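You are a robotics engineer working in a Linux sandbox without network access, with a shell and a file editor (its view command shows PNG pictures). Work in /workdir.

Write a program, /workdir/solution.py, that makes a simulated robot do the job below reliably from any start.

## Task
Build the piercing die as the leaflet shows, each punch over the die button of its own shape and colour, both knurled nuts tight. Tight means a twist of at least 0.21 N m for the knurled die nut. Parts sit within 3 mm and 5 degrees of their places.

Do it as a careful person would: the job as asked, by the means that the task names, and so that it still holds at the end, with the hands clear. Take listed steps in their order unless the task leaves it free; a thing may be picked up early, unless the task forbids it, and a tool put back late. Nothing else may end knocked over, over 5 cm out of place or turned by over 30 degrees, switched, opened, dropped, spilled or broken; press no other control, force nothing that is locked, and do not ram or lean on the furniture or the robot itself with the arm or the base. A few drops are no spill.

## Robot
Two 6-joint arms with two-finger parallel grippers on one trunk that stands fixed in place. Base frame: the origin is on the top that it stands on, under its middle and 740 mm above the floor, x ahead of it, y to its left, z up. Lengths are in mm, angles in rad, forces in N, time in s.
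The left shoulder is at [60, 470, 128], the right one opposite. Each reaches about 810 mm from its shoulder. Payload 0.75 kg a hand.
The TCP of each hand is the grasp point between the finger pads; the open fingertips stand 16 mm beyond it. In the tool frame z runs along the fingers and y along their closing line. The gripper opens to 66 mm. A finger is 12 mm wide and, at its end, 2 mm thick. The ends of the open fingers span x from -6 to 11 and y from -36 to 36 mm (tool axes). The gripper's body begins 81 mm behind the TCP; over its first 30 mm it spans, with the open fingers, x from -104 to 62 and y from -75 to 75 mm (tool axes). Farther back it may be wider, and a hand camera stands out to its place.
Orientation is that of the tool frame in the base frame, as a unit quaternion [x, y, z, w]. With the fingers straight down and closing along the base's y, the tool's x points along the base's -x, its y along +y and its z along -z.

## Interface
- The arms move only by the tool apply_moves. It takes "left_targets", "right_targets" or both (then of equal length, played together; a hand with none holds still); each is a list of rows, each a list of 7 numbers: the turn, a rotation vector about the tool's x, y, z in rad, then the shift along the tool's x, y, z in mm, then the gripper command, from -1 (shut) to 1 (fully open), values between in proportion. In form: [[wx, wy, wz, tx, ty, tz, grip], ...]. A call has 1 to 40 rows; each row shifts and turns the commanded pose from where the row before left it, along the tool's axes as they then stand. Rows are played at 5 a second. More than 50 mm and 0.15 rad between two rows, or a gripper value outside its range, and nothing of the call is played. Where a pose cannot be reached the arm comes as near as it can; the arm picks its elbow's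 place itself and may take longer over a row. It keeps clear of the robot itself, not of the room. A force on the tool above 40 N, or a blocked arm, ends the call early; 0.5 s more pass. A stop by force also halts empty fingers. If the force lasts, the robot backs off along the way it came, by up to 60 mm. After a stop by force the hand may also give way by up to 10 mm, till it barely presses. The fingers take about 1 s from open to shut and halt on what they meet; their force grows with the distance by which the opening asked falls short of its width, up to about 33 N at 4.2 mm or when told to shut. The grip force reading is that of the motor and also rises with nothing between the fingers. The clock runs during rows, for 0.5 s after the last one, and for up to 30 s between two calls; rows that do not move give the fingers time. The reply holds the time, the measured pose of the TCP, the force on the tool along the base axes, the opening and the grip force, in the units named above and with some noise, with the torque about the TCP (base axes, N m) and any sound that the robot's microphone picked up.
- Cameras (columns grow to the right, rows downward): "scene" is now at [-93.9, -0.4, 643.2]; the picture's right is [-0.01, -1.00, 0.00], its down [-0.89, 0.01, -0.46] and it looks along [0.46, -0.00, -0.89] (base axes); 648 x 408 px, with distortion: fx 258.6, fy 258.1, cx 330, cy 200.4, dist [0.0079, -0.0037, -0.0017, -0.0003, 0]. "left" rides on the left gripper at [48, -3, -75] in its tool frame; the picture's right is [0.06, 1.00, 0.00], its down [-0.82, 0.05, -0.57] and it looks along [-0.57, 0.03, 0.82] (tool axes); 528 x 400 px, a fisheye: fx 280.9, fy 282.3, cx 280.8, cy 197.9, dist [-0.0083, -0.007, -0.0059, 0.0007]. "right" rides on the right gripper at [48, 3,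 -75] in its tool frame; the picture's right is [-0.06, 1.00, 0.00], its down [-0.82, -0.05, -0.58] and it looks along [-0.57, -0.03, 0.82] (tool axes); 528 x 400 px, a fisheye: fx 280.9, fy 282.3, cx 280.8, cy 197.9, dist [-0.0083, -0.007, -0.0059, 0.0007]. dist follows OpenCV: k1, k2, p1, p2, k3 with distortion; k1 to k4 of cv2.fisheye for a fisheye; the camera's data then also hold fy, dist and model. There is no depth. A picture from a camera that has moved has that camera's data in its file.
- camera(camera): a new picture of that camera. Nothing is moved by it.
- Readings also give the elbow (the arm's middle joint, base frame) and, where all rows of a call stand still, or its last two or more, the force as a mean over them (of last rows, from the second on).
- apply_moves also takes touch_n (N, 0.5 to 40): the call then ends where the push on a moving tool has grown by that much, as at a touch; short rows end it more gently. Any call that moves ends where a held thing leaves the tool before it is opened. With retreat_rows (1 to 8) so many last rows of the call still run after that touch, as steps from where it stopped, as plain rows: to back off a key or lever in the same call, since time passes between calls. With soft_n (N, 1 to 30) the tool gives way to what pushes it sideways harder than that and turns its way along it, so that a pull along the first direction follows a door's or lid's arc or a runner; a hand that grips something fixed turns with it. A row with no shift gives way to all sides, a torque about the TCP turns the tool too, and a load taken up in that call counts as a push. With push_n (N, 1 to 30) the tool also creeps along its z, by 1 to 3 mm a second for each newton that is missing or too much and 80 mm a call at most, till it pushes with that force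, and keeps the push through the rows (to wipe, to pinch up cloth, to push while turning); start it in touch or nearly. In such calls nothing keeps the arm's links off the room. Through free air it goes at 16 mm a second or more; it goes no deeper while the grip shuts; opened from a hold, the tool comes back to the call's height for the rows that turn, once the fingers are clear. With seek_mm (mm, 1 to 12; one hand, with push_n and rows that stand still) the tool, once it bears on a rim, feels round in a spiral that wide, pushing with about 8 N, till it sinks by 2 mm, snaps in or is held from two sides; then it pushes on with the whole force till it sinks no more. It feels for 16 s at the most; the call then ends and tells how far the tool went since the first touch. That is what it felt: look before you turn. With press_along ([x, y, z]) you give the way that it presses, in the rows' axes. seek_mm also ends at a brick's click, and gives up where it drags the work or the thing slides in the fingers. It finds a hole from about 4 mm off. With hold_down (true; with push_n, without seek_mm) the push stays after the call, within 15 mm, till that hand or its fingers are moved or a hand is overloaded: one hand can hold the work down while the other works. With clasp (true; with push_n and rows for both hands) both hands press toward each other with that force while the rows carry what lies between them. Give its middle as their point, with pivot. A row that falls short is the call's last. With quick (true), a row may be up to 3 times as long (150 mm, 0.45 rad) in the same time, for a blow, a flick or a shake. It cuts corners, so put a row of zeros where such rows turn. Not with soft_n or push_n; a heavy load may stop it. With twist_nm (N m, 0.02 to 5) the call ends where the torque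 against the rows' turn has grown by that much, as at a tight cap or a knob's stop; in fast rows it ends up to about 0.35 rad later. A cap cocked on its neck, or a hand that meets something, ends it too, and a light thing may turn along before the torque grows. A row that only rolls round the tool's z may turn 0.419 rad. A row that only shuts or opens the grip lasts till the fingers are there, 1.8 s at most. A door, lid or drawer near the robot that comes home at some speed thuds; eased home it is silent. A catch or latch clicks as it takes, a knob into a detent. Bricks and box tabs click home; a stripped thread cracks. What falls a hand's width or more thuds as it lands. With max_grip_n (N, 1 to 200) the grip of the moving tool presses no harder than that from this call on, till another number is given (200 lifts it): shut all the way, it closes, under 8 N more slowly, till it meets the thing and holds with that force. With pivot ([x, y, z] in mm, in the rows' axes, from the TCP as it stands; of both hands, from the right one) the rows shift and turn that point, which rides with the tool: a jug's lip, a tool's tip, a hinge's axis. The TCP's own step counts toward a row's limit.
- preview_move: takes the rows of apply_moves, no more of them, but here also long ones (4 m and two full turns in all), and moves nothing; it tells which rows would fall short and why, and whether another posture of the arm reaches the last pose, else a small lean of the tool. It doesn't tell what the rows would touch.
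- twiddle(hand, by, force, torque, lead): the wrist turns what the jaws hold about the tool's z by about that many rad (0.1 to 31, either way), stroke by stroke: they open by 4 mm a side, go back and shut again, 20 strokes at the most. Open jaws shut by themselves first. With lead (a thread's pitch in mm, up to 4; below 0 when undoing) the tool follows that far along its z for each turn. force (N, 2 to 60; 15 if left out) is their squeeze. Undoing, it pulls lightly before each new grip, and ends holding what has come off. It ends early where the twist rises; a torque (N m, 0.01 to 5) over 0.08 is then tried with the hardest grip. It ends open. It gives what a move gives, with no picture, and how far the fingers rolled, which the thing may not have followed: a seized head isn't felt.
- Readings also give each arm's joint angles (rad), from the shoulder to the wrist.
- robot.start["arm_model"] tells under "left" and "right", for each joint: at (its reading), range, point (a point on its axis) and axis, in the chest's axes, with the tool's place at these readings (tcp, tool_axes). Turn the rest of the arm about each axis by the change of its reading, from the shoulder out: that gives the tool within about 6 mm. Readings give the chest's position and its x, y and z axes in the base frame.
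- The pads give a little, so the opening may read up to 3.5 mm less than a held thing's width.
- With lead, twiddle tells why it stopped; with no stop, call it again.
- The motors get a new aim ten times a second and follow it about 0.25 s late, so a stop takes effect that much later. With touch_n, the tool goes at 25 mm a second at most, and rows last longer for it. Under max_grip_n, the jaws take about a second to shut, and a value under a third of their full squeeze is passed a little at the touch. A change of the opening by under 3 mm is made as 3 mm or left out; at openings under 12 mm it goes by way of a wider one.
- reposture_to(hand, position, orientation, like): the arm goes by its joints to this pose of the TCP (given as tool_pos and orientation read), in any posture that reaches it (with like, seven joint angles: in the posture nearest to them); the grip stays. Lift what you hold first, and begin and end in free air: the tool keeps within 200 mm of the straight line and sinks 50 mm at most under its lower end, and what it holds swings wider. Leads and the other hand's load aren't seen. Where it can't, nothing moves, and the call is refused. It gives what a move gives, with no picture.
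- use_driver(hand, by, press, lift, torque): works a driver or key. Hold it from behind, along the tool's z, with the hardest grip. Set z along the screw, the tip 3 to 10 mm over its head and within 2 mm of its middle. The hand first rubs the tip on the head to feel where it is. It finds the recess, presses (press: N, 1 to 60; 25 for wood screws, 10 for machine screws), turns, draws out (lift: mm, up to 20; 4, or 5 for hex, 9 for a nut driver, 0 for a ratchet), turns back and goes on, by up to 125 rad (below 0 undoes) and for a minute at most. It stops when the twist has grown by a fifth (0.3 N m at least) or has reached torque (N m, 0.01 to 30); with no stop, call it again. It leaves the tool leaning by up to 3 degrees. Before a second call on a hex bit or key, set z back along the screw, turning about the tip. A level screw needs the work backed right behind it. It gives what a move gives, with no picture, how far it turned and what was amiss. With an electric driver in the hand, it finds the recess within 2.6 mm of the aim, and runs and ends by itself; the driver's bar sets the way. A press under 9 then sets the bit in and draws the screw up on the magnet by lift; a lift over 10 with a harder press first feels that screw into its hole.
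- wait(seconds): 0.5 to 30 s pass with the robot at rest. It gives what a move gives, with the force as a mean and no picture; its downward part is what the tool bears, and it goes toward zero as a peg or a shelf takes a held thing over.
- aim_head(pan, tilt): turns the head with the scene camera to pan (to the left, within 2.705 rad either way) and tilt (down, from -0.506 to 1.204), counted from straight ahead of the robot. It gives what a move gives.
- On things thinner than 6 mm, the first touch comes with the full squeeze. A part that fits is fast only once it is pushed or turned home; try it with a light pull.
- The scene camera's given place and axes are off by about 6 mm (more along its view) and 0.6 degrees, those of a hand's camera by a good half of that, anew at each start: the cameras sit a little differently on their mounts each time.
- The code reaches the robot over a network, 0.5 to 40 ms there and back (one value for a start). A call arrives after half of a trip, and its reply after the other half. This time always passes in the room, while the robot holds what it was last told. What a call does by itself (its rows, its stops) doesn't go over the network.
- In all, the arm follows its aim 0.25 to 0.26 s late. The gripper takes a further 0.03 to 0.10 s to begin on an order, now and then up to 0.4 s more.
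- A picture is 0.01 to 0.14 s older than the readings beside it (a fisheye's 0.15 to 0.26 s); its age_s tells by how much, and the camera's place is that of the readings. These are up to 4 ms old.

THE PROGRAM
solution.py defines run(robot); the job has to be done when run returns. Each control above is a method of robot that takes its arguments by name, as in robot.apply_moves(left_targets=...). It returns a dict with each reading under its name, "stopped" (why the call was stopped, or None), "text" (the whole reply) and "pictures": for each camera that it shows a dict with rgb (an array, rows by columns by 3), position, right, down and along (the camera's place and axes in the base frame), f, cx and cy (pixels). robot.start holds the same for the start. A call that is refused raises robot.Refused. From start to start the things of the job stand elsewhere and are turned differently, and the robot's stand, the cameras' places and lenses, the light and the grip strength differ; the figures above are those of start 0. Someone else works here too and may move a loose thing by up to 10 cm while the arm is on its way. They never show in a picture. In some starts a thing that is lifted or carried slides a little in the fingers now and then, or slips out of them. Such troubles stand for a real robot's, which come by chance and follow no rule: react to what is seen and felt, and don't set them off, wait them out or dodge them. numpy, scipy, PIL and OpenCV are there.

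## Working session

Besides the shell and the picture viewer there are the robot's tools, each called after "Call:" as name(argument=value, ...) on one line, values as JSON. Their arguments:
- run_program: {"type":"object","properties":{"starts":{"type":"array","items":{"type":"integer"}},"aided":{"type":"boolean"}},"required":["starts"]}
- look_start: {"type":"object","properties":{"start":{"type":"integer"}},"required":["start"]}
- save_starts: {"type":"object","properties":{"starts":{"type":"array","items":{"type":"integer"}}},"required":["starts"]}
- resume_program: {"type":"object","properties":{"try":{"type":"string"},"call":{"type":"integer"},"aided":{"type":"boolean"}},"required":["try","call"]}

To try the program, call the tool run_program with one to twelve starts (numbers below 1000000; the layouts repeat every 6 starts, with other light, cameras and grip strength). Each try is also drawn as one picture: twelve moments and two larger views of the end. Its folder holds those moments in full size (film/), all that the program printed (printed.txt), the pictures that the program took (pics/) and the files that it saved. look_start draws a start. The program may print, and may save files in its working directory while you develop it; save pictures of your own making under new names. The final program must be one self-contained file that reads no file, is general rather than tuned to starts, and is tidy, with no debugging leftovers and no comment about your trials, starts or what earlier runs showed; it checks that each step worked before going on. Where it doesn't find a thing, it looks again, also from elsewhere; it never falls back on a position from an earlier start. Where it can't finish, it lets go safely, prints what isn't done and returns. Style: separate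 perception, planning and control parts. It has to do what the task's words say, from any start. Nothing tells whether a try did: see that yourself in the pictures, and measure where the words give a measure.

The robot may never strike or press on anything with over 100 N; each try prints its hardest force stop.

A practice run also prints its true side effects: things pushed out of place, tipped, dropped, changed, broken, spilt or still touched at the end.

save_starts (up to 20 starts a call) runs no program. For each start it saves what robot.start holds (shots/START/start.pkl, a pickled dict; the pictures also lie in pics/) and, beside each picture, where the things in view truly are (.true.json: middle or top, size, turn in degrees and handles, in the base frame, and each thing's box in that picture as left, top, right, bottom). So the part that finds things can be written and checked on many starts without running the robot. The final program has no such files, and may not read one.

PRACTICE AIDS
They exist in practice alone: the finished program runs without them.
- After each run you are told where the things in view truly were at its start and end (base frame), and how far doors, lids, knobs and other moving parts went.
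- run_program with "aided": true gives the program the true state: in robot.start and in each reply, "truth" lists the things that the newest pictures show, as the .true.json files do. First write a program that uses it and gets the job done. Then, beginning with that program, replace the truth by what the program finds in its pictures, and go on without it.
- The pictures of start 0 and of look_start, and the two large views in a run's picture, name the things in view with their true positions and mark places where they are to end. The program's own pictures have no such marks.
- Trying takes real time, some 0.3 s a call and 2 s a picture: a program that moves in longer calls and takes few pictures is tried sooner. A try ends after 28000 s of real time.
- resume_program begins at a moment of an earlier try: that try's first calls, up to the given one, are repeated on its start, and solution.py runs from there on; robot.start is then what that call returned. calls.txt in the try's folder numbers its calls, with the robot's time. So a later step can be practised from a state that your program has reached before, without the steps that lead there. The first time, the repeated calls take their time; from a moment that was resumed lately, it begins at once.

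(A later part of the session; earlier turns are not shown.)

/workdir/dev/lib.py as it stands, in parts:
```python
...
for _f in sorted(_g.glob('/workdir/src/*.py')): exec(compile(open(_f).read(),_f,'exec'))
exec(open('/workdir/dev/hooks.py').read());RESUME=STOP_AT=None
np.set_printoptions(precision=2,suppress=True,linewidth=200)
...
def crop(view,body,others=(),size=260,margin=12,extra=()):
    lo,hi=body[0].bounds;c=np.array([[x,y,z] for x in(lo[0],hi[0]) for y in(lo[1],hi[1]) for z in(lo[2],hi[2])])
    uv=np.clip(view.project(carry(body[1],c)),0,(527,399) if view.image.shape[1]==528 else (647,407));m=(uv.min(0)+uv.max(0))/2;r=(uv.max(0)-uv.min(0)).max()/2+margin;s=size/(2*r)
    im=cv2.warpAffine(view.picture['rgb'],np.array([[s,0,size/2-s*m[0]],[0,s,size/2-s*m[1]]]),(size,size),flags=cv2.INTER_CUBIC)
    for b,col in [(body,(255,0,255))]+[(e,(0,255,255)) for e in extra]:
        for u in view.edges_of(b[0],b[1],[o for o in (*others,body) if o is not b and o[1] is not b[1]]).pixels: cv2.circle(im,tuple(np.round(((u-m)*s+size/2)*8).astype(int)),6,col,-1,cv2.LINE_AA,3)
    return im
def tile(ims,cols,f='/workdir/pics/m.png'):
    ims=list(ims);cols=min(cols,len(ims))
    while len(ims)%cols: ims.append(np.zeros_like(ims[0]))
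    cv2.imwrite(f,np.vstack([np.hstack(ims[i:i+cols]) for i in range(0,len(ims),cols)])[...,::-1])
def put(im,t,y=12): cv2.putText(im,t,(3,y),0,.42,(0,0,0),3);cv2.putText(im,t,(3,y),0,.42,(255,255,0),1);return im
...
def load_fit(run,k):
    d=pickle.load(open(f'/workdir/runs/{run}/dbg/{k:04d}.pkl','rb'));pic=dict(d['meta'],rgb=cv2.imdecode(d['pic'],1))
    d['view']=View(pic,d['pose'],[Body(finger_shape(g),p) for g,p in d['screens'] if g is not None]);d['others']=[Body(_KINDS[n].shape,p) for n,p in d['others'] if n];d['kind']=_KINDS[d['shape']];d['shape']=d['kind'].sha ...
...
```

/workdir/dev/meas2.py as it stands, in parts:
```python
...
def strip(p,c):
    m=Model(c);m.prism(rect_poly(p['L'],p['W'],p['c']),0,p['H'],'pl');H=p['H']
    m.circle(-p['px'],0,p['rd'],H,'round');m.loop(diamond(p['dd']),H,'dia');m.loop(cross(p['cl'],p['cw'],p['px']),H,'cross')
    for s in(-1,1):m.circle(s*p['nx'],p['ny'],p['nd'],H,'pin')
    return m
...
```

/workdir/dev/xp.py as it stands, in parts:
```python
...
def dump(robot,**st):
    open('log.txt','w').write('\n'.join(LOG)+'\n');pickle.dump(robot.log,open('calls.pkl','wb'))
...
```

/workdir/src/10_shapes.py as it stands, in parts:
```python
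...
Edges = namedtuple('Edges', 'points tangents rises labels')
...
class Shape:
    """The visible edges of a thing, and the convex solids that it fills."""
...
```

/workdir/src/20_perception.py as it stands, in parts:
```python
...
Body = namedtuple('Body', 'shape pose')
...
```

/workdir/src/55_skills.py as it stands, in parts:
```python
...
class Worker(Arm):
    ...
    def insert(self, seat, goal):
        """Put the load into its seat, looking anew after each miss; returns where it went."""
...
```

View /workdir/pics/m.png

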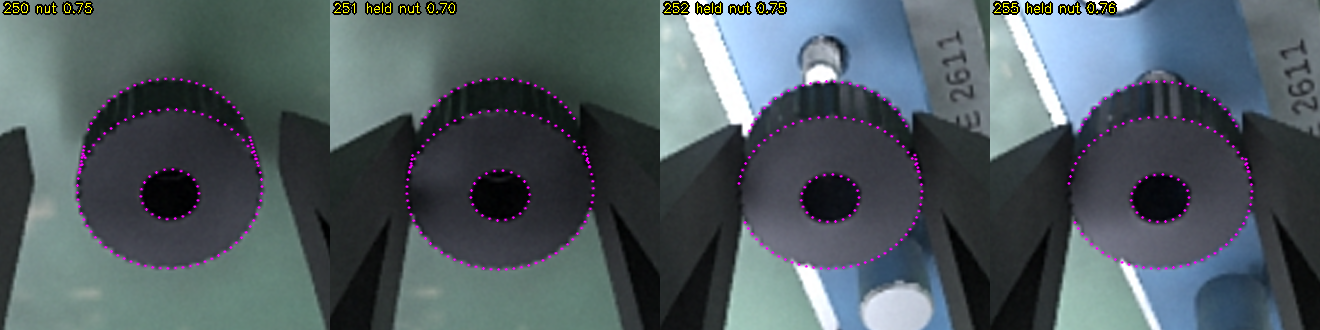

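```bash
cd /workdir; python3 dev/land.py 018_start3 018_start5 | cut -c1-700; cat shots/3/pics/000_scene.true.json 2>/dev/null | python3 -c "
import json,sys
d=json.load(sys.stdin)
d=d if isinstance(d,list) else d.get('things',d)
for t in d: print({k:v for k,v in t.items() if k!='box'})" | cut -c1-250
```

```text
== 018_start3
64 pilla l0: L(0.3,-1.4,4) -4.4(-0.5,1.5) D-0.5 H-1.1,-0.5,0.7,-0.1,0.2 S0.78:0.6
137 pilla l10: L(-0.0,-0.4,2) -6.8(-0.1,1.2) D1.0 H-0.0,0.3,0.7,-0.3,-0.1 S0.85:0.4
203 round butto l0: L(0.2,-0.9,3) 0.3(0.1,-2.0) -2.5 -4.1(0.1,-0.2) D5.2 H0.1,-0.1,5.1,-0.1,-0.3 P16:0.0 S0.69:-0.2
289 diamo butto l0: L(0.2,-0.7,2) 0.9(0.1,-0.8) -1.4 -3.8(0.3,-0.5) D4.7 H0.0,-0.5,1.6,-0.0,-0.0 P16:0.0 S0.69:2.4
369 cross butto l0: L(-0.1,-0.1,1) 0.8(0.2,-0.9) -0.3 -2.5 X L(-0.2,-0.3,4) 1.2(1.5,-2.2) -2.1 -3.6(0.2,-0.7) D5.0 H-0.6,-0.4,4.0,0.0,0.1 P16:-0.2 S0.56:2.7
491 strip l0: L(0.4,-1.1,4) -5.2(-0.0,0.9) D-0.1 H-0.1,0.2,-0.1,0.2,-0.2 S0.79:3.4
559 sprin l0: L(-0.3,0.4,4) 0.7(0.2,-1.9) 0.2 -4.7(0.1,-2.5) D-0.0 H-0.8,1.7,-0.1,0.3,0.2 S0.74:1.0
639 sprin l20: L(0.7,0.1,3) -4.7(1.0,-0.6) D1.1 H0.2,0.2,1.0,-0.1,-0.1 S0.7:0.3
719 punch plate r0: L(0.4,0.1,3) -3.5(0.8,-0.1) D-0.0 H0.4,0.2,0.1,-0.1,-0.1 S0.75:-0.3
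798 round punch l0: L(-0.1,-0.5,3) -6.6(0.4,0.1) D-0.4 H-0.0,-0.3,-0.5,0.0,0.1 S0.69:0.3
869 diamo punch l0: L(0.8,-0.6,3) -1.2(-0.1,0.3) -6.5(-0.2,1.2) D-0.9 H-0.8,-0.3,-0.8,-0.0,0.0 S0.86:0.0
965 cross punch l10: L(0.3,-0.1,3) 0.2(0.6,-1.3) 0.1 -0.3 X L(-0.1,-0.4,3) -0.7(-0.2,1.0) -0.8 -1.4 X L(-0.1,1.1,-0) -1.6(-0.3,1.8) -2.1 -2.7 -3.5(0.0,2.2) D36.4 H0.5,0.4,36.3,-0.1,-0.1 X S0.79:0.0 L(0.3,-0.3,2) -3.7(0.0,-1.0) D36.2 H0.5,-0.4,36.2,-0.0,0.2 X S0.8:0.0 L(0.1,-0.7,4) -3.8(-0.5,-1.8) D36.3 H-1.4,-0.0,36.6,-0.2,0.4 X S0.81:0.0 L(0.1,0.1,1) -3.8(-0.3,1.9) D36.0 H2.0,0.4,36.3,0.2,-0.3 X SETBACK
1222 cross punch l10: L(-0.1,0.3,2) -1.5(1.3,-1.6) -9.2(0.4,-1.5) D0.8 H0.3,-0.4,1.0,0.0,0.2 S0.86:-0.1
1297 top shoe r0: L(-0.2,0.2,2) 2.0(-0.2,-0.3) -5.2(1.8,-0.9) D1.9 H-0.4,-0.8,2.1,-0.0,-0.1 S0.76:3.1
1368 nut r0: L(-0.0,0.1,1) -3.6(-0.4,-0.6)
== 018_start5
64 pilla l0: L(-0.2,-0.4,2) -4.3(-0.4,0.8) D0.0 H-0.7,-0.4,0.2,-0.0,0.2 S0.86:0.7
127 pilla l20: L(-0.4,-0.3,2) -4.4(0.0,0.1) D0.6 H0.4,0.3,0.6,0.0,0.1 S0.9:1.0
198 round butto l0: L(0.1,0.0,-0) -2.9(-0.2,-0.2) D5.4 H-0.1,-0.1,5.3,-0.3,-0.0 P16:-0.1 S0.71:3.8
271 diamo butto l0: L(1.0,-0.1,2) 1.3(0.7,-1.5) -2.0 -2.9(-0.2,-0.1) D4.4 H-0.5,0.2,4.4,-0.1,-0.2 P16:0.3 S0.64:2.6
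365 cross butto l10: L(-0.2,-0.2,2) 0.1(-0.1,0.1) -1.2 -2.1 X L(0.3,-0.1,1) -1.9(0.1,0.1) -2.6 -3.5(0.5,-0.5) D4.0 H0.1,-0.5,4.0,0.2,-0.1 P21:-0.3 S0.59:2.5
486 strip l10: L(0.0,-0.2,4) -0.9(0.1,-0.6) -8.2(0.1,0.5) D1.0 H-0.2,0.1,0.5,-0.1,-0.3 S0.81:3.3
558 sprin l0: L(-0.2,-0.2,4) -3.8(-0.6,1.1) D0.4 H0.4,0.6,1.0,-0.1,-0.1 S0.8:0.9
633 sprin r20: L(0.4,0.4,3) -4.4(-0.0,-2.2) D-0.6 SETBACK
740 sprin r0: L(-0.1,0.2,4) -4.4(1.4,-0.8) D-0.2 H-0.2,0.6,-0.3,0.0,0.1 S0.66:-7.3
812 punch plate r0: L(-0.1,0.3,4) -4.2(0.2,0.3) D-0.3 H-0.1,-0.1,-0.3,0.1,0.1 S0.75:-1.8
871 round punch l10: L(0.4,-0.5,2) -6.9(-1.3,1.3) D0.1 H-0.3,-0.3,0.2,0.1,0.3 S0.85:-0.5
950 diamo punch l10: L(0.6,-1.1,4) 0.3(0.5,-0.5) -0.0 -0.6 X L(0.1,-0.2,2) -0.4(0.7,-1.7) -0.5 -0.8 X L(0.1,0.3,0) -0.8(0.5,-2.5) -0.9 -0.9 -1.6 X L(-0.1,-1.3,2) -0.7(-0.5,-0.9) -1.0 -1.4 -1.5 X L(-0.4,1.6,1) -1.5(0.3,1.8) -1.6 -1.9 -2.1 -2.4 X L(0.9,-0.2,-1) -1.0(0.7,0.2) -1.0 -1.9 -2.8(-0.9,2.7) D36.7 H0.3,-0.4,39.4,-3.0,-0.7 X SETBACK
1251 diamo punch l10: L(-1.3,-1.4,-0) -2.4(-0.3,-0.5) -9.3(-0.7,0.7) D-0.1 H0.2,-0.8,-0.1,-0.2,-0.2 S0.9:-0.4
1325 cross punch l20: L(1.2,-1.1,3) -7.4(-0.7,0.5) D0.5 H-0.5,-0.2,0.5,-0.2,-0.0 S0.89:0.0
1401 top shoe r0: L(-0.1,-0.0,3) 2.5(0.1,0.5) 2.2 2.1 X L(-0.1,0.6,3) 2.4(0.2,0.5) -0.9 -7.3(0.8,-0.5) D2.8 H-0.3,0.1,2.9,0.2,-0.2 X S0.0:0.0 L(0.2,0.0,3) -4.5(0.1,-0.6) D2.6 H-0.6,-0.0,2.7,-0.2,0.1 X S0.0:0.0 L(0.0,0.1,3) 1.9(0.5,0.2) -5.5(1.4,-0.3) D2.5 H-0.9,0.1,2.7,-0.1,0.0 X S0.0:0.0 L(-0.1,-0.0,3) -6.6(-0.2,-1.1) D2.6 H-0.4,-0.0,2.7,-0.2,0.2 X S0.0:0.0 L(0.1,-0.1,3) 1.2(0.6,-0.4) -4.6(-0.1,-0.6) D2.4 H-0.6,0.0,2.6,0.0,0.1 X SETBACK
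{'name': 'die pillar', 'centre': [230.0, 355.0, 56.0], 'size': [16.0, 16.0, 101.0], 'yaw': -90.0, 'tilt': 0, 'foot_top_z': [5.0, 106.0]}
{'name': 'die pillar', 'centre': [230.0, 317.0, 56.0], 'size': [16.0, 16.0, 101.0], 'yaw': -90.0, 'tilt': 0, 'foot_top_z': [5.0, 106.0]}
{'name': 'round die button', 'centre': [58.0, 159.0, 10.0], 'size': [24.0, 24.0, 20.0], 'yaw': -92.0, 'tilt': 0, 'foot_top_z': [0.0, 20.0]}
{'name': 'diamond die button', 'centre': [170.0, 209.0, 10.0], 'size': [24.0, 24.0, 20.0], 'yaw': -110.0, 'tilt': 0, 'foot_top_z': [0.0, 20.0]}
{'name': 'cross die button', 'centre': [183.0, 268.0, 10.0], 'size': [24.0, 24.0, 20.0], 'yaw': -85.0, 'tilt': 0, 'foot_top_z': [0.0, 20.0]}
{'name': 'bronze stripper', 'centre': [-21.0, 260.0, 5.0], 'size': [132.0, 42.0, 10.0], 'yaw': -89.0, 'tilt': 0, 'foot_top_z': [0.0, 10.0]}
{'name': 'pillar spring', 'centre': [104.0, 166.0, 23.0], 'size': [28.0, 28.0, 45.0], 'yaw': -75.0, 'tilt': 0, 'foot_top_z': [0.0, 45.0]}
{'name': 'pillar spring', 'centre': [71.0, 78.0, 23.0], 'size': [28.0, 28.0, 45.0], 'yaw': -91.0, 'tilt': 0, 'foot_top_z': [0.0, 45.0]}
{'name': 'punch plate', 'centre': [147.0, -282.0, 23.0], 'size': [202.0, 40.0, 46.0], 'yaw': -89.0, 'tilt': 0, 'foot_top_z': [0.0, 46.0]}
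{'name': 'round piercing punch', 'centre': [230.0, 235.0, 30.0], 'size': [22.0, 22.0, 50.0], 'yaw': -90.0, 'tilt': 0, 'foot_top_z': [5.0, 55.0]}
{'name': 'diamond piercing punch', 'centre': [230.0, 193.0, 30.0], 'size': [22.0, 22.0, 50.0], 'yaw': -90.0, 'tilt': 0, 'foot_top_z': [5.0, 55.0]}
{'name': 'cross piercing punch', 'centre': [230.0, 277.0, 30.0], 'size': [22.0, 22.0, 50.0], 'yaw': -90.0, 'tilt': 0, 'foot_top_z': [5.0, 55.0]}
{'name': 'top shoe', 'centre': [277.0, -211.0, 17.0], 'size': [202.0, 40.0, 33.0], 'yaw': -76.0, 'tilt': 0, 'foot_top_z': [0.0, 33.0]}
{'name': 'knurled die nut', 'centre': [45.0, -101.0, 10.0], 'size': [28.0, 28.0, 19.0], 'yaw': 76.0, 'tilt': 0, 'foot_top_z': [0.0, 19.0]}
{'name': 'knurled die nut', 'centre': [62.0, -266.0, 10.0], 'size': [28.0, 28.0, 19.0], 'yaw': 110.0, 'tilt': 0, 'foot_top_z': [0.0, 19.0]}
{'name': 'screw carton', 'centre': [545.0, 460.0, 30.0], 'size': [110.0, 70.0, 60.0], 'yaw': -85.0, 'tilt': 0, 'foot_top_z': [0.0, 60.0]}
```

```bash
cd /workdir; grep -E "punch" runs/018_start3/log.txt | awk '$1>=960 && $1<=1260' | grep -v seated | cut -c1-150 | head -40; awk '$1>=960 && $1<=1010' runs/018_start3/log.txt | grep -E "load|grasp" | cut -c1-200; echo; grep -E "punch" runs/018_start5/log.txt | awk '$1>=945 && $1<=1290' | grep -v seated | cut -c1-150 | head -30;  awk '$1>=945 && $1<=1000' runs/018_start5/log.txt | grep -E "load|grasp" | cut -c1-200
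```

```text
960 TRUTH diamond piercing punch [160.0, 0.0, 64.0] [39.0, 89.0] -91.0 0
960 CHECKPOINT cross punch robot 1079s real 1209s
961 leg cross punch left final 0.8 [231.5 285.3  64.   -6.6  -8.5 -75.4]
964 examine cross punch [(0.73, 0.28), (0.72, 0.11), (0.74, 0.32)]
964 fit#175 cross punch 0.74 122 [-1.2 -1.5  0.3  0.1  0.  35.2]
965 leg cross punch left final 0.8 [230.7 284.   64.   -3.5  -9.6 -40.4]
968 fit#176 cross punch 0.73 118 [ 0.1  0.1  0.   0.   0.  -0.3]
970 fit#177 cross punch 0.71 130 [ 0.1  0.2 -0.   0.   0.   0.6]
974 fit#178 cross punch 0.68 140 [ 0.1 -0.1  0.4  0.1  0.   1.3]
981 fit#179 held cross punch 0.68 130 [-0.1  0.2 -0.  -0.   0.   3.1]
990 fit#180 held cross punch 0.64 273 [ 0.  -0.  -0.   0.  -0.1  1.9]
995 fit#183 held cross punch 0.64 274 [ 0.  -0.1 -0.   0.  -0.1  1.1]
1022 fit#186 held cross punch 0.65 266 [ 0.3 -2.  -0.4 -3.9 -0.7 -1.4]
1027 fit#189 held cross punch 0.67 259 [-0.1 -0.1  0.  -0.   0.   6.4]
1032 fit#192 held cross punch 0.68 239 [-0.1 -0.   0.  -0.   0.1  3.3]
1055 fit#195 held cross punch 0.67 242 [ 0.1 -2.5 -0.1 -5.4 -0.4 -1.7]
1060 fit#198 held cross punch 0.63 242 [-0.   0.1  0.  -0.   0.  -0.1]
1101 fit#201 held cross punch 0.62 218 [ 0.2 -0.6  0.  -0.  -0.  -0.2]
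1108 fit#203 held cross punch 0.57 243 [ 0.  -0.2 -0.   0.   0.   0.2]
1136 fit#206 held cross punch 0.54 218 [-0.  -0.2 -0.   0.   0.  -0.1]
1141 fit#208 held cross punch 0.56 242 [ 0.1 -0.1  0.  -0.  -0.   0.6]
1164 fit#211 held cross punch 0.58 219 [ 0.  -0.   0.  -0.  -0.   0.4]
1171 fit#213 held cross punch 0.59 244 [-0.   0.   0.  -0.   0.   0.1]
1193 fit#216 held cross punch 0.56 216 [ 0.  -0.   0.  -0.  -0.   0.1]
1197 SETBACK the cross punch does not go in
1201 fit#218 held cross punch 0.61 247 [-0.2 -0.   2.6 -1.  -0.1 -1.8]
1217 confirms cross punch 0.76 0.92
1217 CHECKPOINT cross punch robot 1365s real 1592s
1218 leg cross punch left final 0.8 [ 90.  149.4  59.   -7.9  -7.8 -90.2]
1221 examine cross punch [(0.65, 0.53), (0.68, 0.6), (0.68, 0.6)]
1221 fit#219 cross punch 0.68 234 [  1.7   0.9  -0.7  -0.1  -0.1 -43.6]
1222 leg cross punch left final 0.9 [ 92.1 150.5  59.   -3.8  -9.5 -44. ]
1225 fit#220 cross punch 0.63 230 [-0.1  0.3 -0.9 -0.1 -0.1 -1.1]
1227 fit#221 cross punch 0.63 246 [ 0.5 -0.3 -0.7 -0.1 -0.1 -1.6]
1231 fit#222 cross punch 0.62 258 [-0.  -0.1 -0.6 -0.1 -0.1 -1.1]
1238 fit#223 held cross punch 0.58 253 [-0.3  0.3  0.  -0.1  0.   2.6]
1242 fit#224 held cross punch 0.5 251 [ 0.1  0.1 -0.  -0.   0.   0.5]
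1247 fit#227 held cross punch 0.53 251 [ 0.   0.1 -0.  -0.   0.   1.5]
978 grasp [ 0.37 -0.23  0.47] [ 0.1  0.5 -0.2] lead [ -9 -26   4   6  10  -7] F [  8 -10  -1]
981   load stayed 0.68 [-0.2  0.1 -0.  -0.   0.   3.1] 0.66 [ 0.   0.  -0.3 -0.   0.   2. ] 0.69 [-0.1  0.  -0.1 -0.   0.9  3.4]
990   load stayed 0.64 [ 0.  -0.  -0.   0.1  0.   1.9] 0.64 [ 0.   0.  -0.   0.1  0.   2. ] 0.62 [ 1.2 -0.2 -1.6 -0.1 -2.9  2.1]
995   load stayed 0.64 [ 0.1 -0.  -0.   0.1 -0.   1.1] 0.64 [ 0.  -0.   0.   0.1 -0.   1.1] 0.63 [ 1.4 -0.2 -1.8 -0.1 -3.   3.3]

945 TRUTH round piercing punch [160.0, -16.0, 64.0] [39.0, 89.0] -120.0 0
945 CHECKPOINT diamond punch robot 1077s real 1155s
946 leg diamond punch left final 1.0 [233.5 147.8  64.   -6.6  -8.5 -75. ]
949 examine diamond punch [(0.76, 0.18), (0.76, 0.68), (0.76, 0.31)]
949 fit#161 diamond punch 0.76 116 [ -0.1   1.7   0.5   0.   -0.  -27.1]
950 leg diamond punch left final 1.0 [233.8 149.8  64.   -2.4  -9.8 -27.3]
953 fit#162 diamond punch 0.73 110 [ 0.4 -0.6  0.1  0.   0.  -0.4]
955 fit#163 diamond punch 0.74 117 [-0.  -0.1  0.2  0.   0.  -0.2]
959 fit#164 diamond punch 0.73 122 [ 0.1 -0.2  0.   0.   0.  -0. ]
966 fit#165 held diamond punch 0.72 109 [-0.5  0.4 -0.   0.   0.   0.4]
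975 fit#166 held diamond punch 0.44 192 [-0.2 -0.  -0.  -0.   0.  -4.5]
980 fit#169 held diamond punch 0.49 193 [-0.1 -0.  -0.   0.   0.  -5.9]
985 fit#172 held diamond punch 0.51 191 [-0.   0.  -0.   0.   0.1 -3.9]
1023 fit#175 held diamond punch 0.44 209 [ 0.2 -0.3  0.   0.  -0.  -0.2]
1053 fit#178 held diamond punch 0.53 204 [ 0.2 -2.   0.2 -4.4 -0.6 -2.5]
1058 fit#181 held diamond punch 0.55 203 [ 0.  -0.   0.  -0.   0.  -0.8]
1097 fit#184 held diamond punch 0.55 199 [ 0.2 -1.1  0.9 -3.5 -0.7 -2.4]
1102 fit#187 held diamond punch 0.56 198 [ 0.1 -0.  -0.   0.  -0.  -2.1]
1143 fit#190 held diamond punch 0.54 199 [ 0.2 -0.4  0.  -0.  -0.   0.6]
1183 fit#193 held diamond punch 0.53 202 [ 0.   0.   1.4  0.  -0.   0.2]
1225 fit#196 held diamond punch 0.59 179 [ 0.1 -0.5  2.6 -3.1 -0.9 -3.7]
1226 SETBACK the diamond punch does not go in
1230 fit#198 held diamond punch 0.45 197 [ 0.  -0.   0.  -0.   0.  -1.5]
1246 confirms diamond punch 0.75 0.25
1246 confirms cross punch 0.8 1.0
1246 CHECKPOINT diamond punch robot 1431s real 1608s
1247 leg diamond punch left final 0.9 [165.1 119.4  59.   -6.8  -8.4 -78.1]
1250 examine diamond punch [(0.75, 0.69), (0.77, 0.73), (0.73, 0.72)]
1250 fit#199 diamond punch 0.77 180 [  0.9  -2.   -0.5  -0.1  -0.  -27.8]
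1251 leg diamond punch left final 1.0 [ 165.8  117.5   59.    -9.3   -7.  -105.8]
963 grasp [-0.11  0.27  0.56] [-0.1  0.2 -0. ] lead [ -4 -18   3  20  -1 -16] F [ 4 -9 -4]
966   load stayed 0.72 [-0.6  0.1 -0.  -0.   0.   0.4] 0.76 [ 0.   0.  -0.7  0.   0.   0.3] 0.78 [-0.3  0.  -0.3  0.   1.1  0.5]
975   load stayed 0.44 [ 0.  -0.1 -0.  -0.  -0.  -4.5] 0.43 [ 0.  -0.1 -0.1 -0.  -0.  -4.2] 0.47 [ 0.8 -0.  -1.1 -0.1 -0.7 -4.7]
980   load stayed 0.49 [-0.   0.  -0.  -0.   0.  -5.9] 0.49 [ 0.   0.  -0.1 -0.1  0.  -5.9] 0.49 [ 0.5  0.1 -0.7 -0.1  0.1 -5.4]
985   load stayed 0.51 [-0.   0.  -0.  -0.1  0.  -3.9] 0.52 [ 0.   0.  -0.1 -0.1  0.  -3.9] 0.53 [ 0.5  0.1 -0.8 -0.  -0.1 -4.7]
```

```bash
cd /workdir; python3 - <<'E'
import json,glob
for s in range(30):
    d=json.load(open(f'/workdir/shots/{s}/pics/000_scene.true.json'))
    d=d if isinstance(d,list) else d.get('things',d)
    print(s,[(t['name'][:5],t['yaw']) for t in d if 'piercing punch' in t['name'] or 'rack' in t['name']],end=' | ')
    if s%3==2:print()
E
for s in 0 1 2 3 4 5; do echo == $s; grep -A1 -E "load (SLID|SWUNG)" runs/018_start$s/log.txt | grep -v '^--' | paste - - | sed -E 's/ +/ /g; s/-0\. /0 /g; s/ 0\. / 0 /g; s/\[ /[/g' | awk '{print}' | python3 -c "
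import sys,re
for l in sys.stdin:
    n=l.split()[0];kind=re.search(r'load (\w+)',l)[1];q=re.findall(r'(\d\.\d\d) \[([^\]]*)\]',l)[:3];f=re.search(r'fit#(\d+) held ([a-z ]+)',l)
    v=[float(x) for x in q[1 if kind=='SLID' else 2][1].split()]
    print(f'{n}#{f[1]} {f[2].strip()[:9]} {kind[:2]} {q[0][0]}/{q[1][0]}/{q[2][0]} x{v[0]:.1f} z{v[2]:.1f} r{v[4]:.1f};',end=' ')
print()"; done
```

```text
0 [('round', 90.0), ('diamo', 90.0), ('cross', 90.0)] | 1 [('round', 90.0), ('diamo', 90.0), ('cross', 90.0)] | 2 [('round', -90.0), ('diamo', -90.0), ('cross', -90.0)] | 
3 [('round', -90.0), ('diamo', -90.0), ('cross', -90.0)] | 4 [('round', -90.0), ('diamo', -90.0), ('cross', -90.0)] | 5 [('round', -90.0), ('diamo', -90.0), ('cross', -90.0)] | 
6 [('round', 90.0), ('diamo', 90.0), ('cross', 90.0)] | 7 [('round', 90.0), ('diamo', 90.0), ('cross', 90.0)] | 8 [('round', -90.0), ('diamo', -90.0), ('cross', -90.0)] | 
9 [('round', -90.0), ('diamo', -90.0), ('cross', -90.0)] | 10 [('round', -90.0), ('diamo', -90.0), ('cross', -90.0)] | 11 [('round', -90.0), ('diamo', -90.0), ('cross', -90.0)] | 
12 [('round', 90.0), ('diamo', 90.0), ('cross', 90.0)] | 13 [('round', 90.0), ('diamo', 90.0), ('cross', 90.0)] | 14 [('round', -90.0), ('diamo', -90.0), ('cross', -90.0)] | 
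15 [('round', -90.0), ('diamo', -90.0), ('cross', -90.0)] | 16 [('round', -90.0), ('diamo', -90.0), ('cross', -90.0)] | 17 [('round', -90.0), ('diamo', -90.0), ('cross', -90.0)] | 
18 [('round', 90.0), ('diamo', 90.0), ('cross', 90.0)] | 19 [('round', 90.0), ('diamo', 90.0), ('cross', 90.0)] | 20 [('round', -90.0), ('diamo', -90.0), ('cross', -90.0)] | 
21 [('round', -90.0), ('diamo', -90.0), ('cross', -90.0)] | 22 [('round', -90.0), ('diamo', -90.0), ('cross', -90.0)] | 23 [('round', -90.0), ('diamo', -90.0), ('cross', -90.0)] | 
24 [('round', 90.0), ('diamo', 90.0), ('cross', 90.0)] | 25 [('round', 90.0), ('diamo', 90.0), ('cross', 90.0)] | 26 [('round', -90.0), ('diamo', -90.0), ('cross', -90.0)] | 
27 [('round', -90.0), ('diamo', -90.0), ('cross', -90.0)] | 28 [('round', -90.0), ('diamo', -90.0), ('cross', -90.0)] | 29 [('round', -90.0), ('diamo', -90.0), ('cross', -90.0)] | 
== 0
92#20 pillar SW 0.44/0.45/0.55 x-3.0 z2.9 r-4.8; 135#24 pillar SL 0.44/0.45/0.46 x0.0 z0.9 r0.0; 172#26 pillar SW 0.47/0.46/0.57 x0.4 z-4.0 r3.7; 416#67 diamond b SW 0.38/0.40/0.53 x-0.9 z-2.2 r6.1; 491#73 diamond b SL 0.40/0.40/0.47 x0.0 z1.8 r0.0; 520#75 diamond b SL 0.38/0.41/0.49 x0.0 z-2.3 r0.0; 668#96 stripper SL 0.66/0.66/0.72 x0.0 z0.1 r0.0; 906#144 punch pla SL 0.54/0.59/0.63 x0.0 z0.9 r0.0; 
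== 1
91#20 pillar SW 0.57/0.58/0.78 x0.3 z-0.3 r-1.7; 212#39 pillar SL 0.70/0.79/0.85 x0.0 z0.7 r0.0; 279#51 round but SL 0.61/0.58/0.65 x0.0 z-1.3 r0.0; 325#59 diamond b SW 0.57/0.56/0.68 x0.0 z1.2 r-3.2; 387#65 diamond b SL 0.58/0.62/0.62 x0.0 z-1.4 r0.0; 513#85 stripper SL 0.77/0.76/0.78 x0.0 z0.1 r-0.1; 701#117 spring SW 0.49/0.53/0.61 x-0.8 z3.2 r-1.2; 764#122 spring SW 0.52/0.57/0.62 x-0.2 z0.8 r-1.7; 853#135 punch pla SW 0.32/0.29/0.66 x-0.1 z-0.7 r-14.3; 859#139 punch pla SL 0.61/0.62/0.63 x0.0 z0.4 r-0.1; 1107#192 cross pun SW 0.55/0.56/0.67 x0.8 z-1.1 r-4.4; 1153#198 cross pun SL 0.62/0.75/0.74 x0.0 z1.1 r0.0; 1181#206 top shoe SW 0.52/0.51/0.66 x-1.8 z2.4 r0.4; 
== 2
83#19 pillar SW 0.54/0.49/0.66 x-1.9 z0.6 r1.4; 92#20 pillar SW 0.54/0.56/0.72 x1.2 z-0.7 r-0.9; 230#43 round but SW 0.43/0.44/0.54 x1.3 z-0.9 r-2.3; 234#44 round but SL 0.58/0.57/0.60 x0.0 z-3.3 r0.0; 
== 3
90#19 pillar SL 0.49/0.53/0.62 x0.0 z-0.6 r-0.1; 131#23 pillar SL 0.44/0.47/0.54 x0.0 z1.2 r0.0; 153#30 pillar SL 0.51/0.59/0.61 x0.0 z0.5 r0.0; 197#35 pillar SL 0.58/0.56/0.61 x0.0 z-0.3 r0.0; 224#43 round but SL 0.54/0.62/0.70 x0.0 z-2.5 r0.0; 310#55 diamond b SW 0.58/0.57/0.75 x0.4 z1.1 r1.1; 343#59 diamond b SL 0.43/0.45/0.52 x0.0 z-3.0 r0.0; 465#73 cross but SL 0.57/0.55/0.60 x0.0 z-0.9 r0.0; 508#80 stripper SL 0.65/0.75/0.75 x0.0 z0.8 r0.0; 512#81 stripper SL 0.46/0.76/0.79 x0.0 z-3.9 r0.0; 659#107 spring SL 0.42/0.54/0.53 x0.0 z-2.8 r0.0; 1022#186 cross pun SW 0.50/0.49/0.65 x0.5 z-0.5 r-3.9; 1055#195 cross pun SW 0.56/0.57/0.67 x0.4 z-0.3 r-5.4; 1201#218 cross pun SW 0.51/0.57/0.61 x-0.4 z2.5 r-1.0; 1313#237 top shoe SW 0.56/0.56/0.66 x-1.8 z2.5 r0.9; 1317#238 top shoe SL 0.72/0.70/0.72 x0.0 z-0.1 r0.0; 1389#252 nut SW 0.51/0.58/0.75 x0.2 z-2.8 r3.4; 
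== 4
195#33 pillar SL 0.61/0.60/0.70 x0.0 z0.6 r0.0; 269#39 pillar SW 0.50/0.55/0.65 x-0.3 z0.9 r2.1; 375#59 diamond b SL 0.56/0.58/0.62 x0.0 z1.6 r0.0; 380#61 diamond b SL 0.48/0.60/0.56 x0.0 z-1.6 r0.0; 492#72 cross but SW 0.52/0.58/0.63 x0.2 z-1.2 r-1.2; 581#85 stripper SW 0.27/0.28/0.71 x-0.1 z-0.7 r-34.1; 651#93 stripper SL 0.72/0.69/0.77 x0.0 z-0.6 r0.1; 659#95 stripper SL 0.75/0.70/0.77 x0.0 z0.1 r0.1; 739#101 stripper SL 0.75/0.75/0.76 x0.0 z-0.2 r0.0; 747#103 stripper SW 0.63/0.66/0.77 x-0.6 z-0.4 r-2.6; 833#113 stripper SW 0.34/0.59/0.78 x-1.9 z3.5 r-0.7; 
== 5
219#43 round but SW 0.62/0.63/0.74 x0.0 z0.7 r-1.6; 293#55 diamond b SW 0.54/0.60/0.64 x0.3 z0.9 r1.5; 427#71 cross but SW 0.54/0.54/0.66 x1.1 z-1.3 r-1.6; 552#87 stripper SL 0.69/0.80/0.80 x0.0 z-0.4 r0.0; 625#101 spring SL 0.62/0.63/0.63 x0.0 z0.7 r0.0; 760#121 spring SL 0.51/0.52/0.53 x0.0 z0.3 r0.0; 833#135 punch pla SW 0.31/0.35/0.71 x1.2 z-0.7 r-8.7; 1053#178 diamond p SW 0.34/0.35/0.53 x0.3 z0.1 r-4.4; 1097#184 diamond p SW 0.39/0.44/0.55 x-0.3 z0.8 r-3.6; 1183#193 diamond p SL 0.45/0.53/0.62 x0.0 z1.4 r0.0; 1225#196 diamond p SW 0.47/0.51/0.59 x-0.6 z2.5 r-3.2; 1421#232 top shoe SW 0.50/0.52/0.66 x-3.4 z3.3 r0.2; 
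```

```bash
cd /workdir; cat > dev/fits2.py <<'E'
"""python3 dev/fits2.py size cols RUN:k,k RUN:k ... -> pics/m.png  (full uncropped-scale window round the thing; prefix r = raw)"""
import sys;sys.path.insert(0,'/workdir/dev')
from lib import *
size=int(sys.argv[1]);ims=[]
for a in sys.argv[3:]:
    run,ks=a.split(':');run=run if '_' in run else '018_start'+run
    for k in ks.split(','):
        d=load_fit(run,int(k));ims.append(put(crop(d['view'],Body(d['shape'],d['fit']),d['others'],size,25),f"{run[-1]}:{k} {d['tag']} {d['q']:.2f}"))
tile(ims,int(sys.argv[2]))
E
python3 dev/fits2.py 390 4 0:19,20,24,26 2:19,20 0:66,67 1:205,206,116,117
```

```text
(no output)
```

View /workdir/pics/m.png

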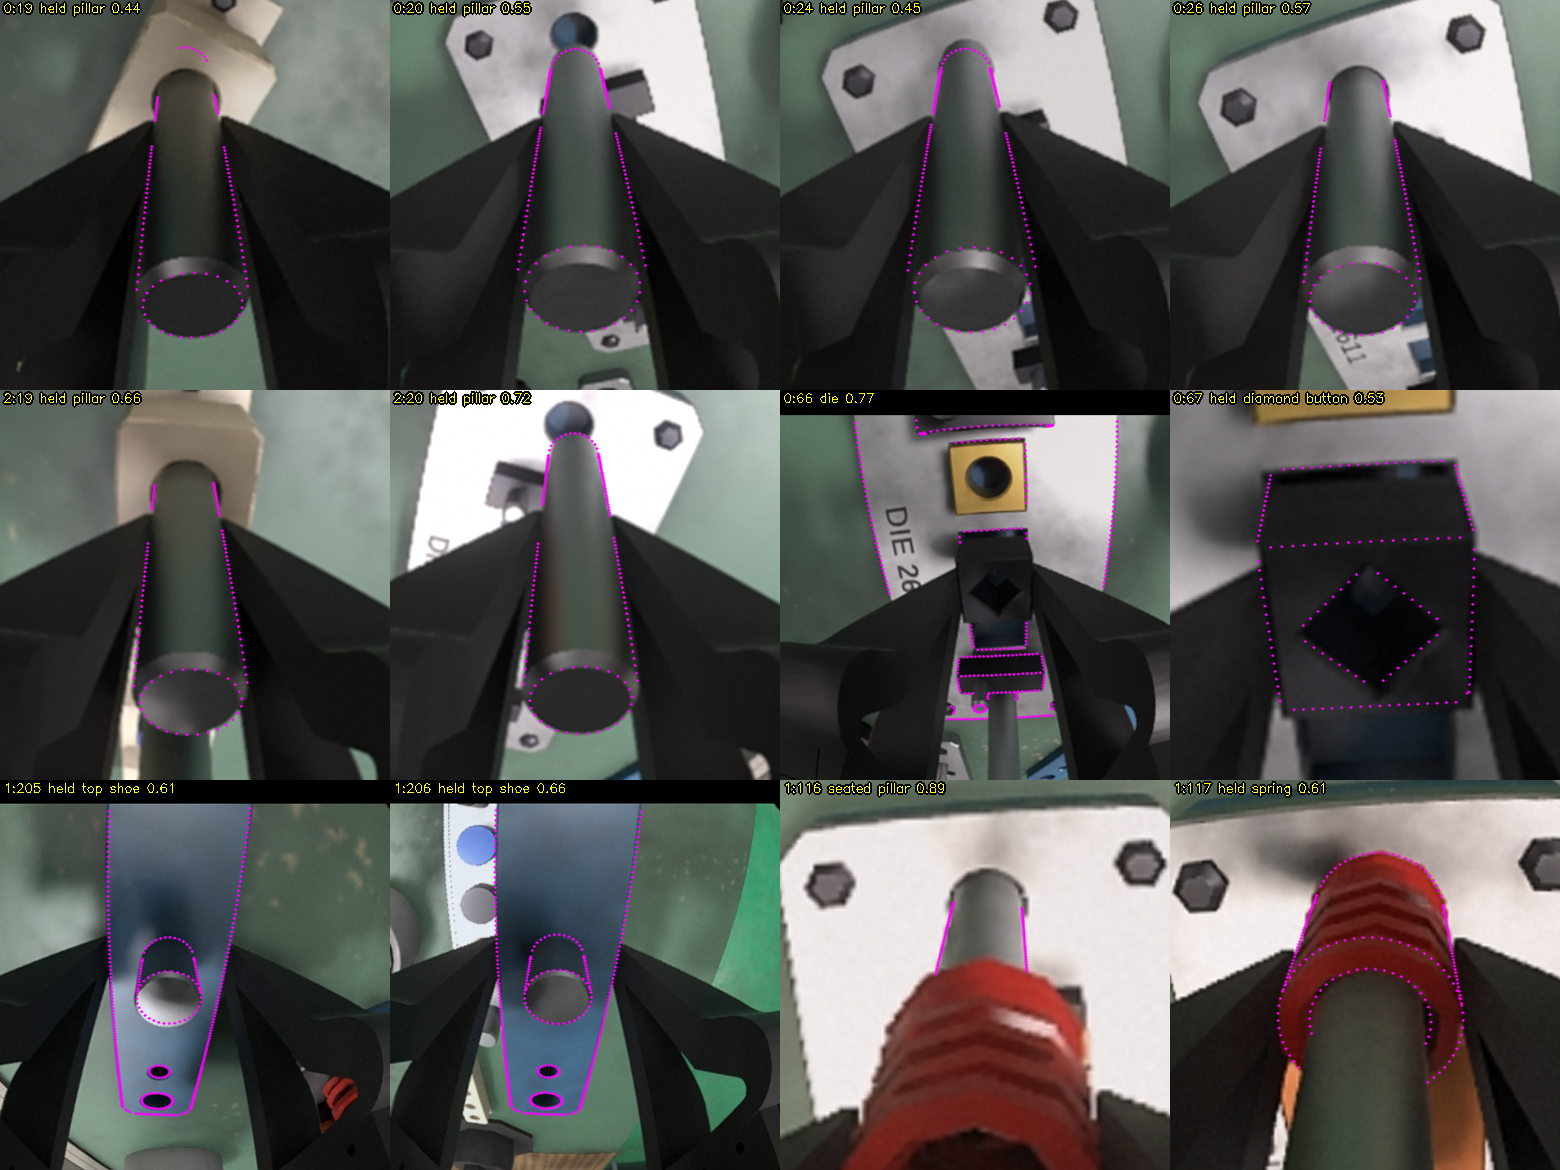

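```bash
cd /workdir; cat > dev/index.py <<'E'
"""index of all dbg fits -> dev/index.pkl"""
import glob,pickle,sys,re
out=[]
for run in sys.argv[1:]:
    for l in open(f'/workdir/runs/{run}/log.txt'):
        m=re.match(r'(\d+) fit#(\d+) ([a-z ]+?) (\d\.\d+) (\d+) ',l)
        if m: out.append((run,int(m[2]),m[3],float(m[4]),int(m[1])))
pickle.dump(out,open('/workdir/dev/index.pkl','wb'))
from collections import Counter
print(Counter(o[2] for o in out))
E
python3 dev/index.py 018_start{0,1,2,3,4,5}
cat > /tmp/v.py <<'E'
import sys;sys.path.insert(0,'/workdir/dev')
from lib import *
I=pickle.load(open('/workdir/dev/index.pkl','rb'))
ims=[]
def raw(run,k,size=390,margin=8,gain=1.0):
    d=load_fit(run,k);sh=Shape();sh.pieces=[Edges(np.array([[0,0,999.]]),np.array([[1.,0,0]]),np.zeros(1),np.array(['e']))];sh.solids=d['shape'].solids
    im=crop(d['view'],Body(sh,d['fit']),(),size,margin)
    return put(np.ascontiguousarray((255*(im/255.)**0.7).astype(np.uint8)),f"{run[-1]}:{k} {d['tag']}")
for tag,runs in (('round button','13'),('diamond button','13'),('cross button','13'),('spring','13'),('top shoe','13'),('cross punch','1'),('nut','1')):
    for r in runs:
        ks=[i for i in I if i[0][-1]==r and i[2]==tag]
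        ims.append(raw(*ks[2 if r=='1' else 1][:2]))
tile(ims,4)
E
python3 /tmp/v.py
```

```text
Counter({'die': 401, 'seated punch plate': 68, 'held pillar': 52, 'seated pillar': 50, 'pillar': 41, 'held spring': 41, 'held stripper': 32, 'held diamond punch': 32, 'held diamond button': 30, 'held top shoe': 30, 'held cross punch': 28, 'held round button': 27, 'spring': 27, 'round button': 24, 'held cross button': 23, 'diamond punch': 20, 'diamond button': 18, 'cross button': 18, 'held punch plate': 17, 'held round punch': 16, 'stripper': 15, 'cross punch': 15, 'round punch': 14, 'punch plate': 12, 'top shoe': 9, 'seated spring': 8, 'seated round button': 6, 'seated diamond button': 6, 'nut': 6, 'held nut': 6, 'seated cross button': 5, 'seated stripper': 4, 'seated round punch': 4, 'seated diamond punch': 3, 'seated cross punch': 3, 'seated top shoe': 2})
```

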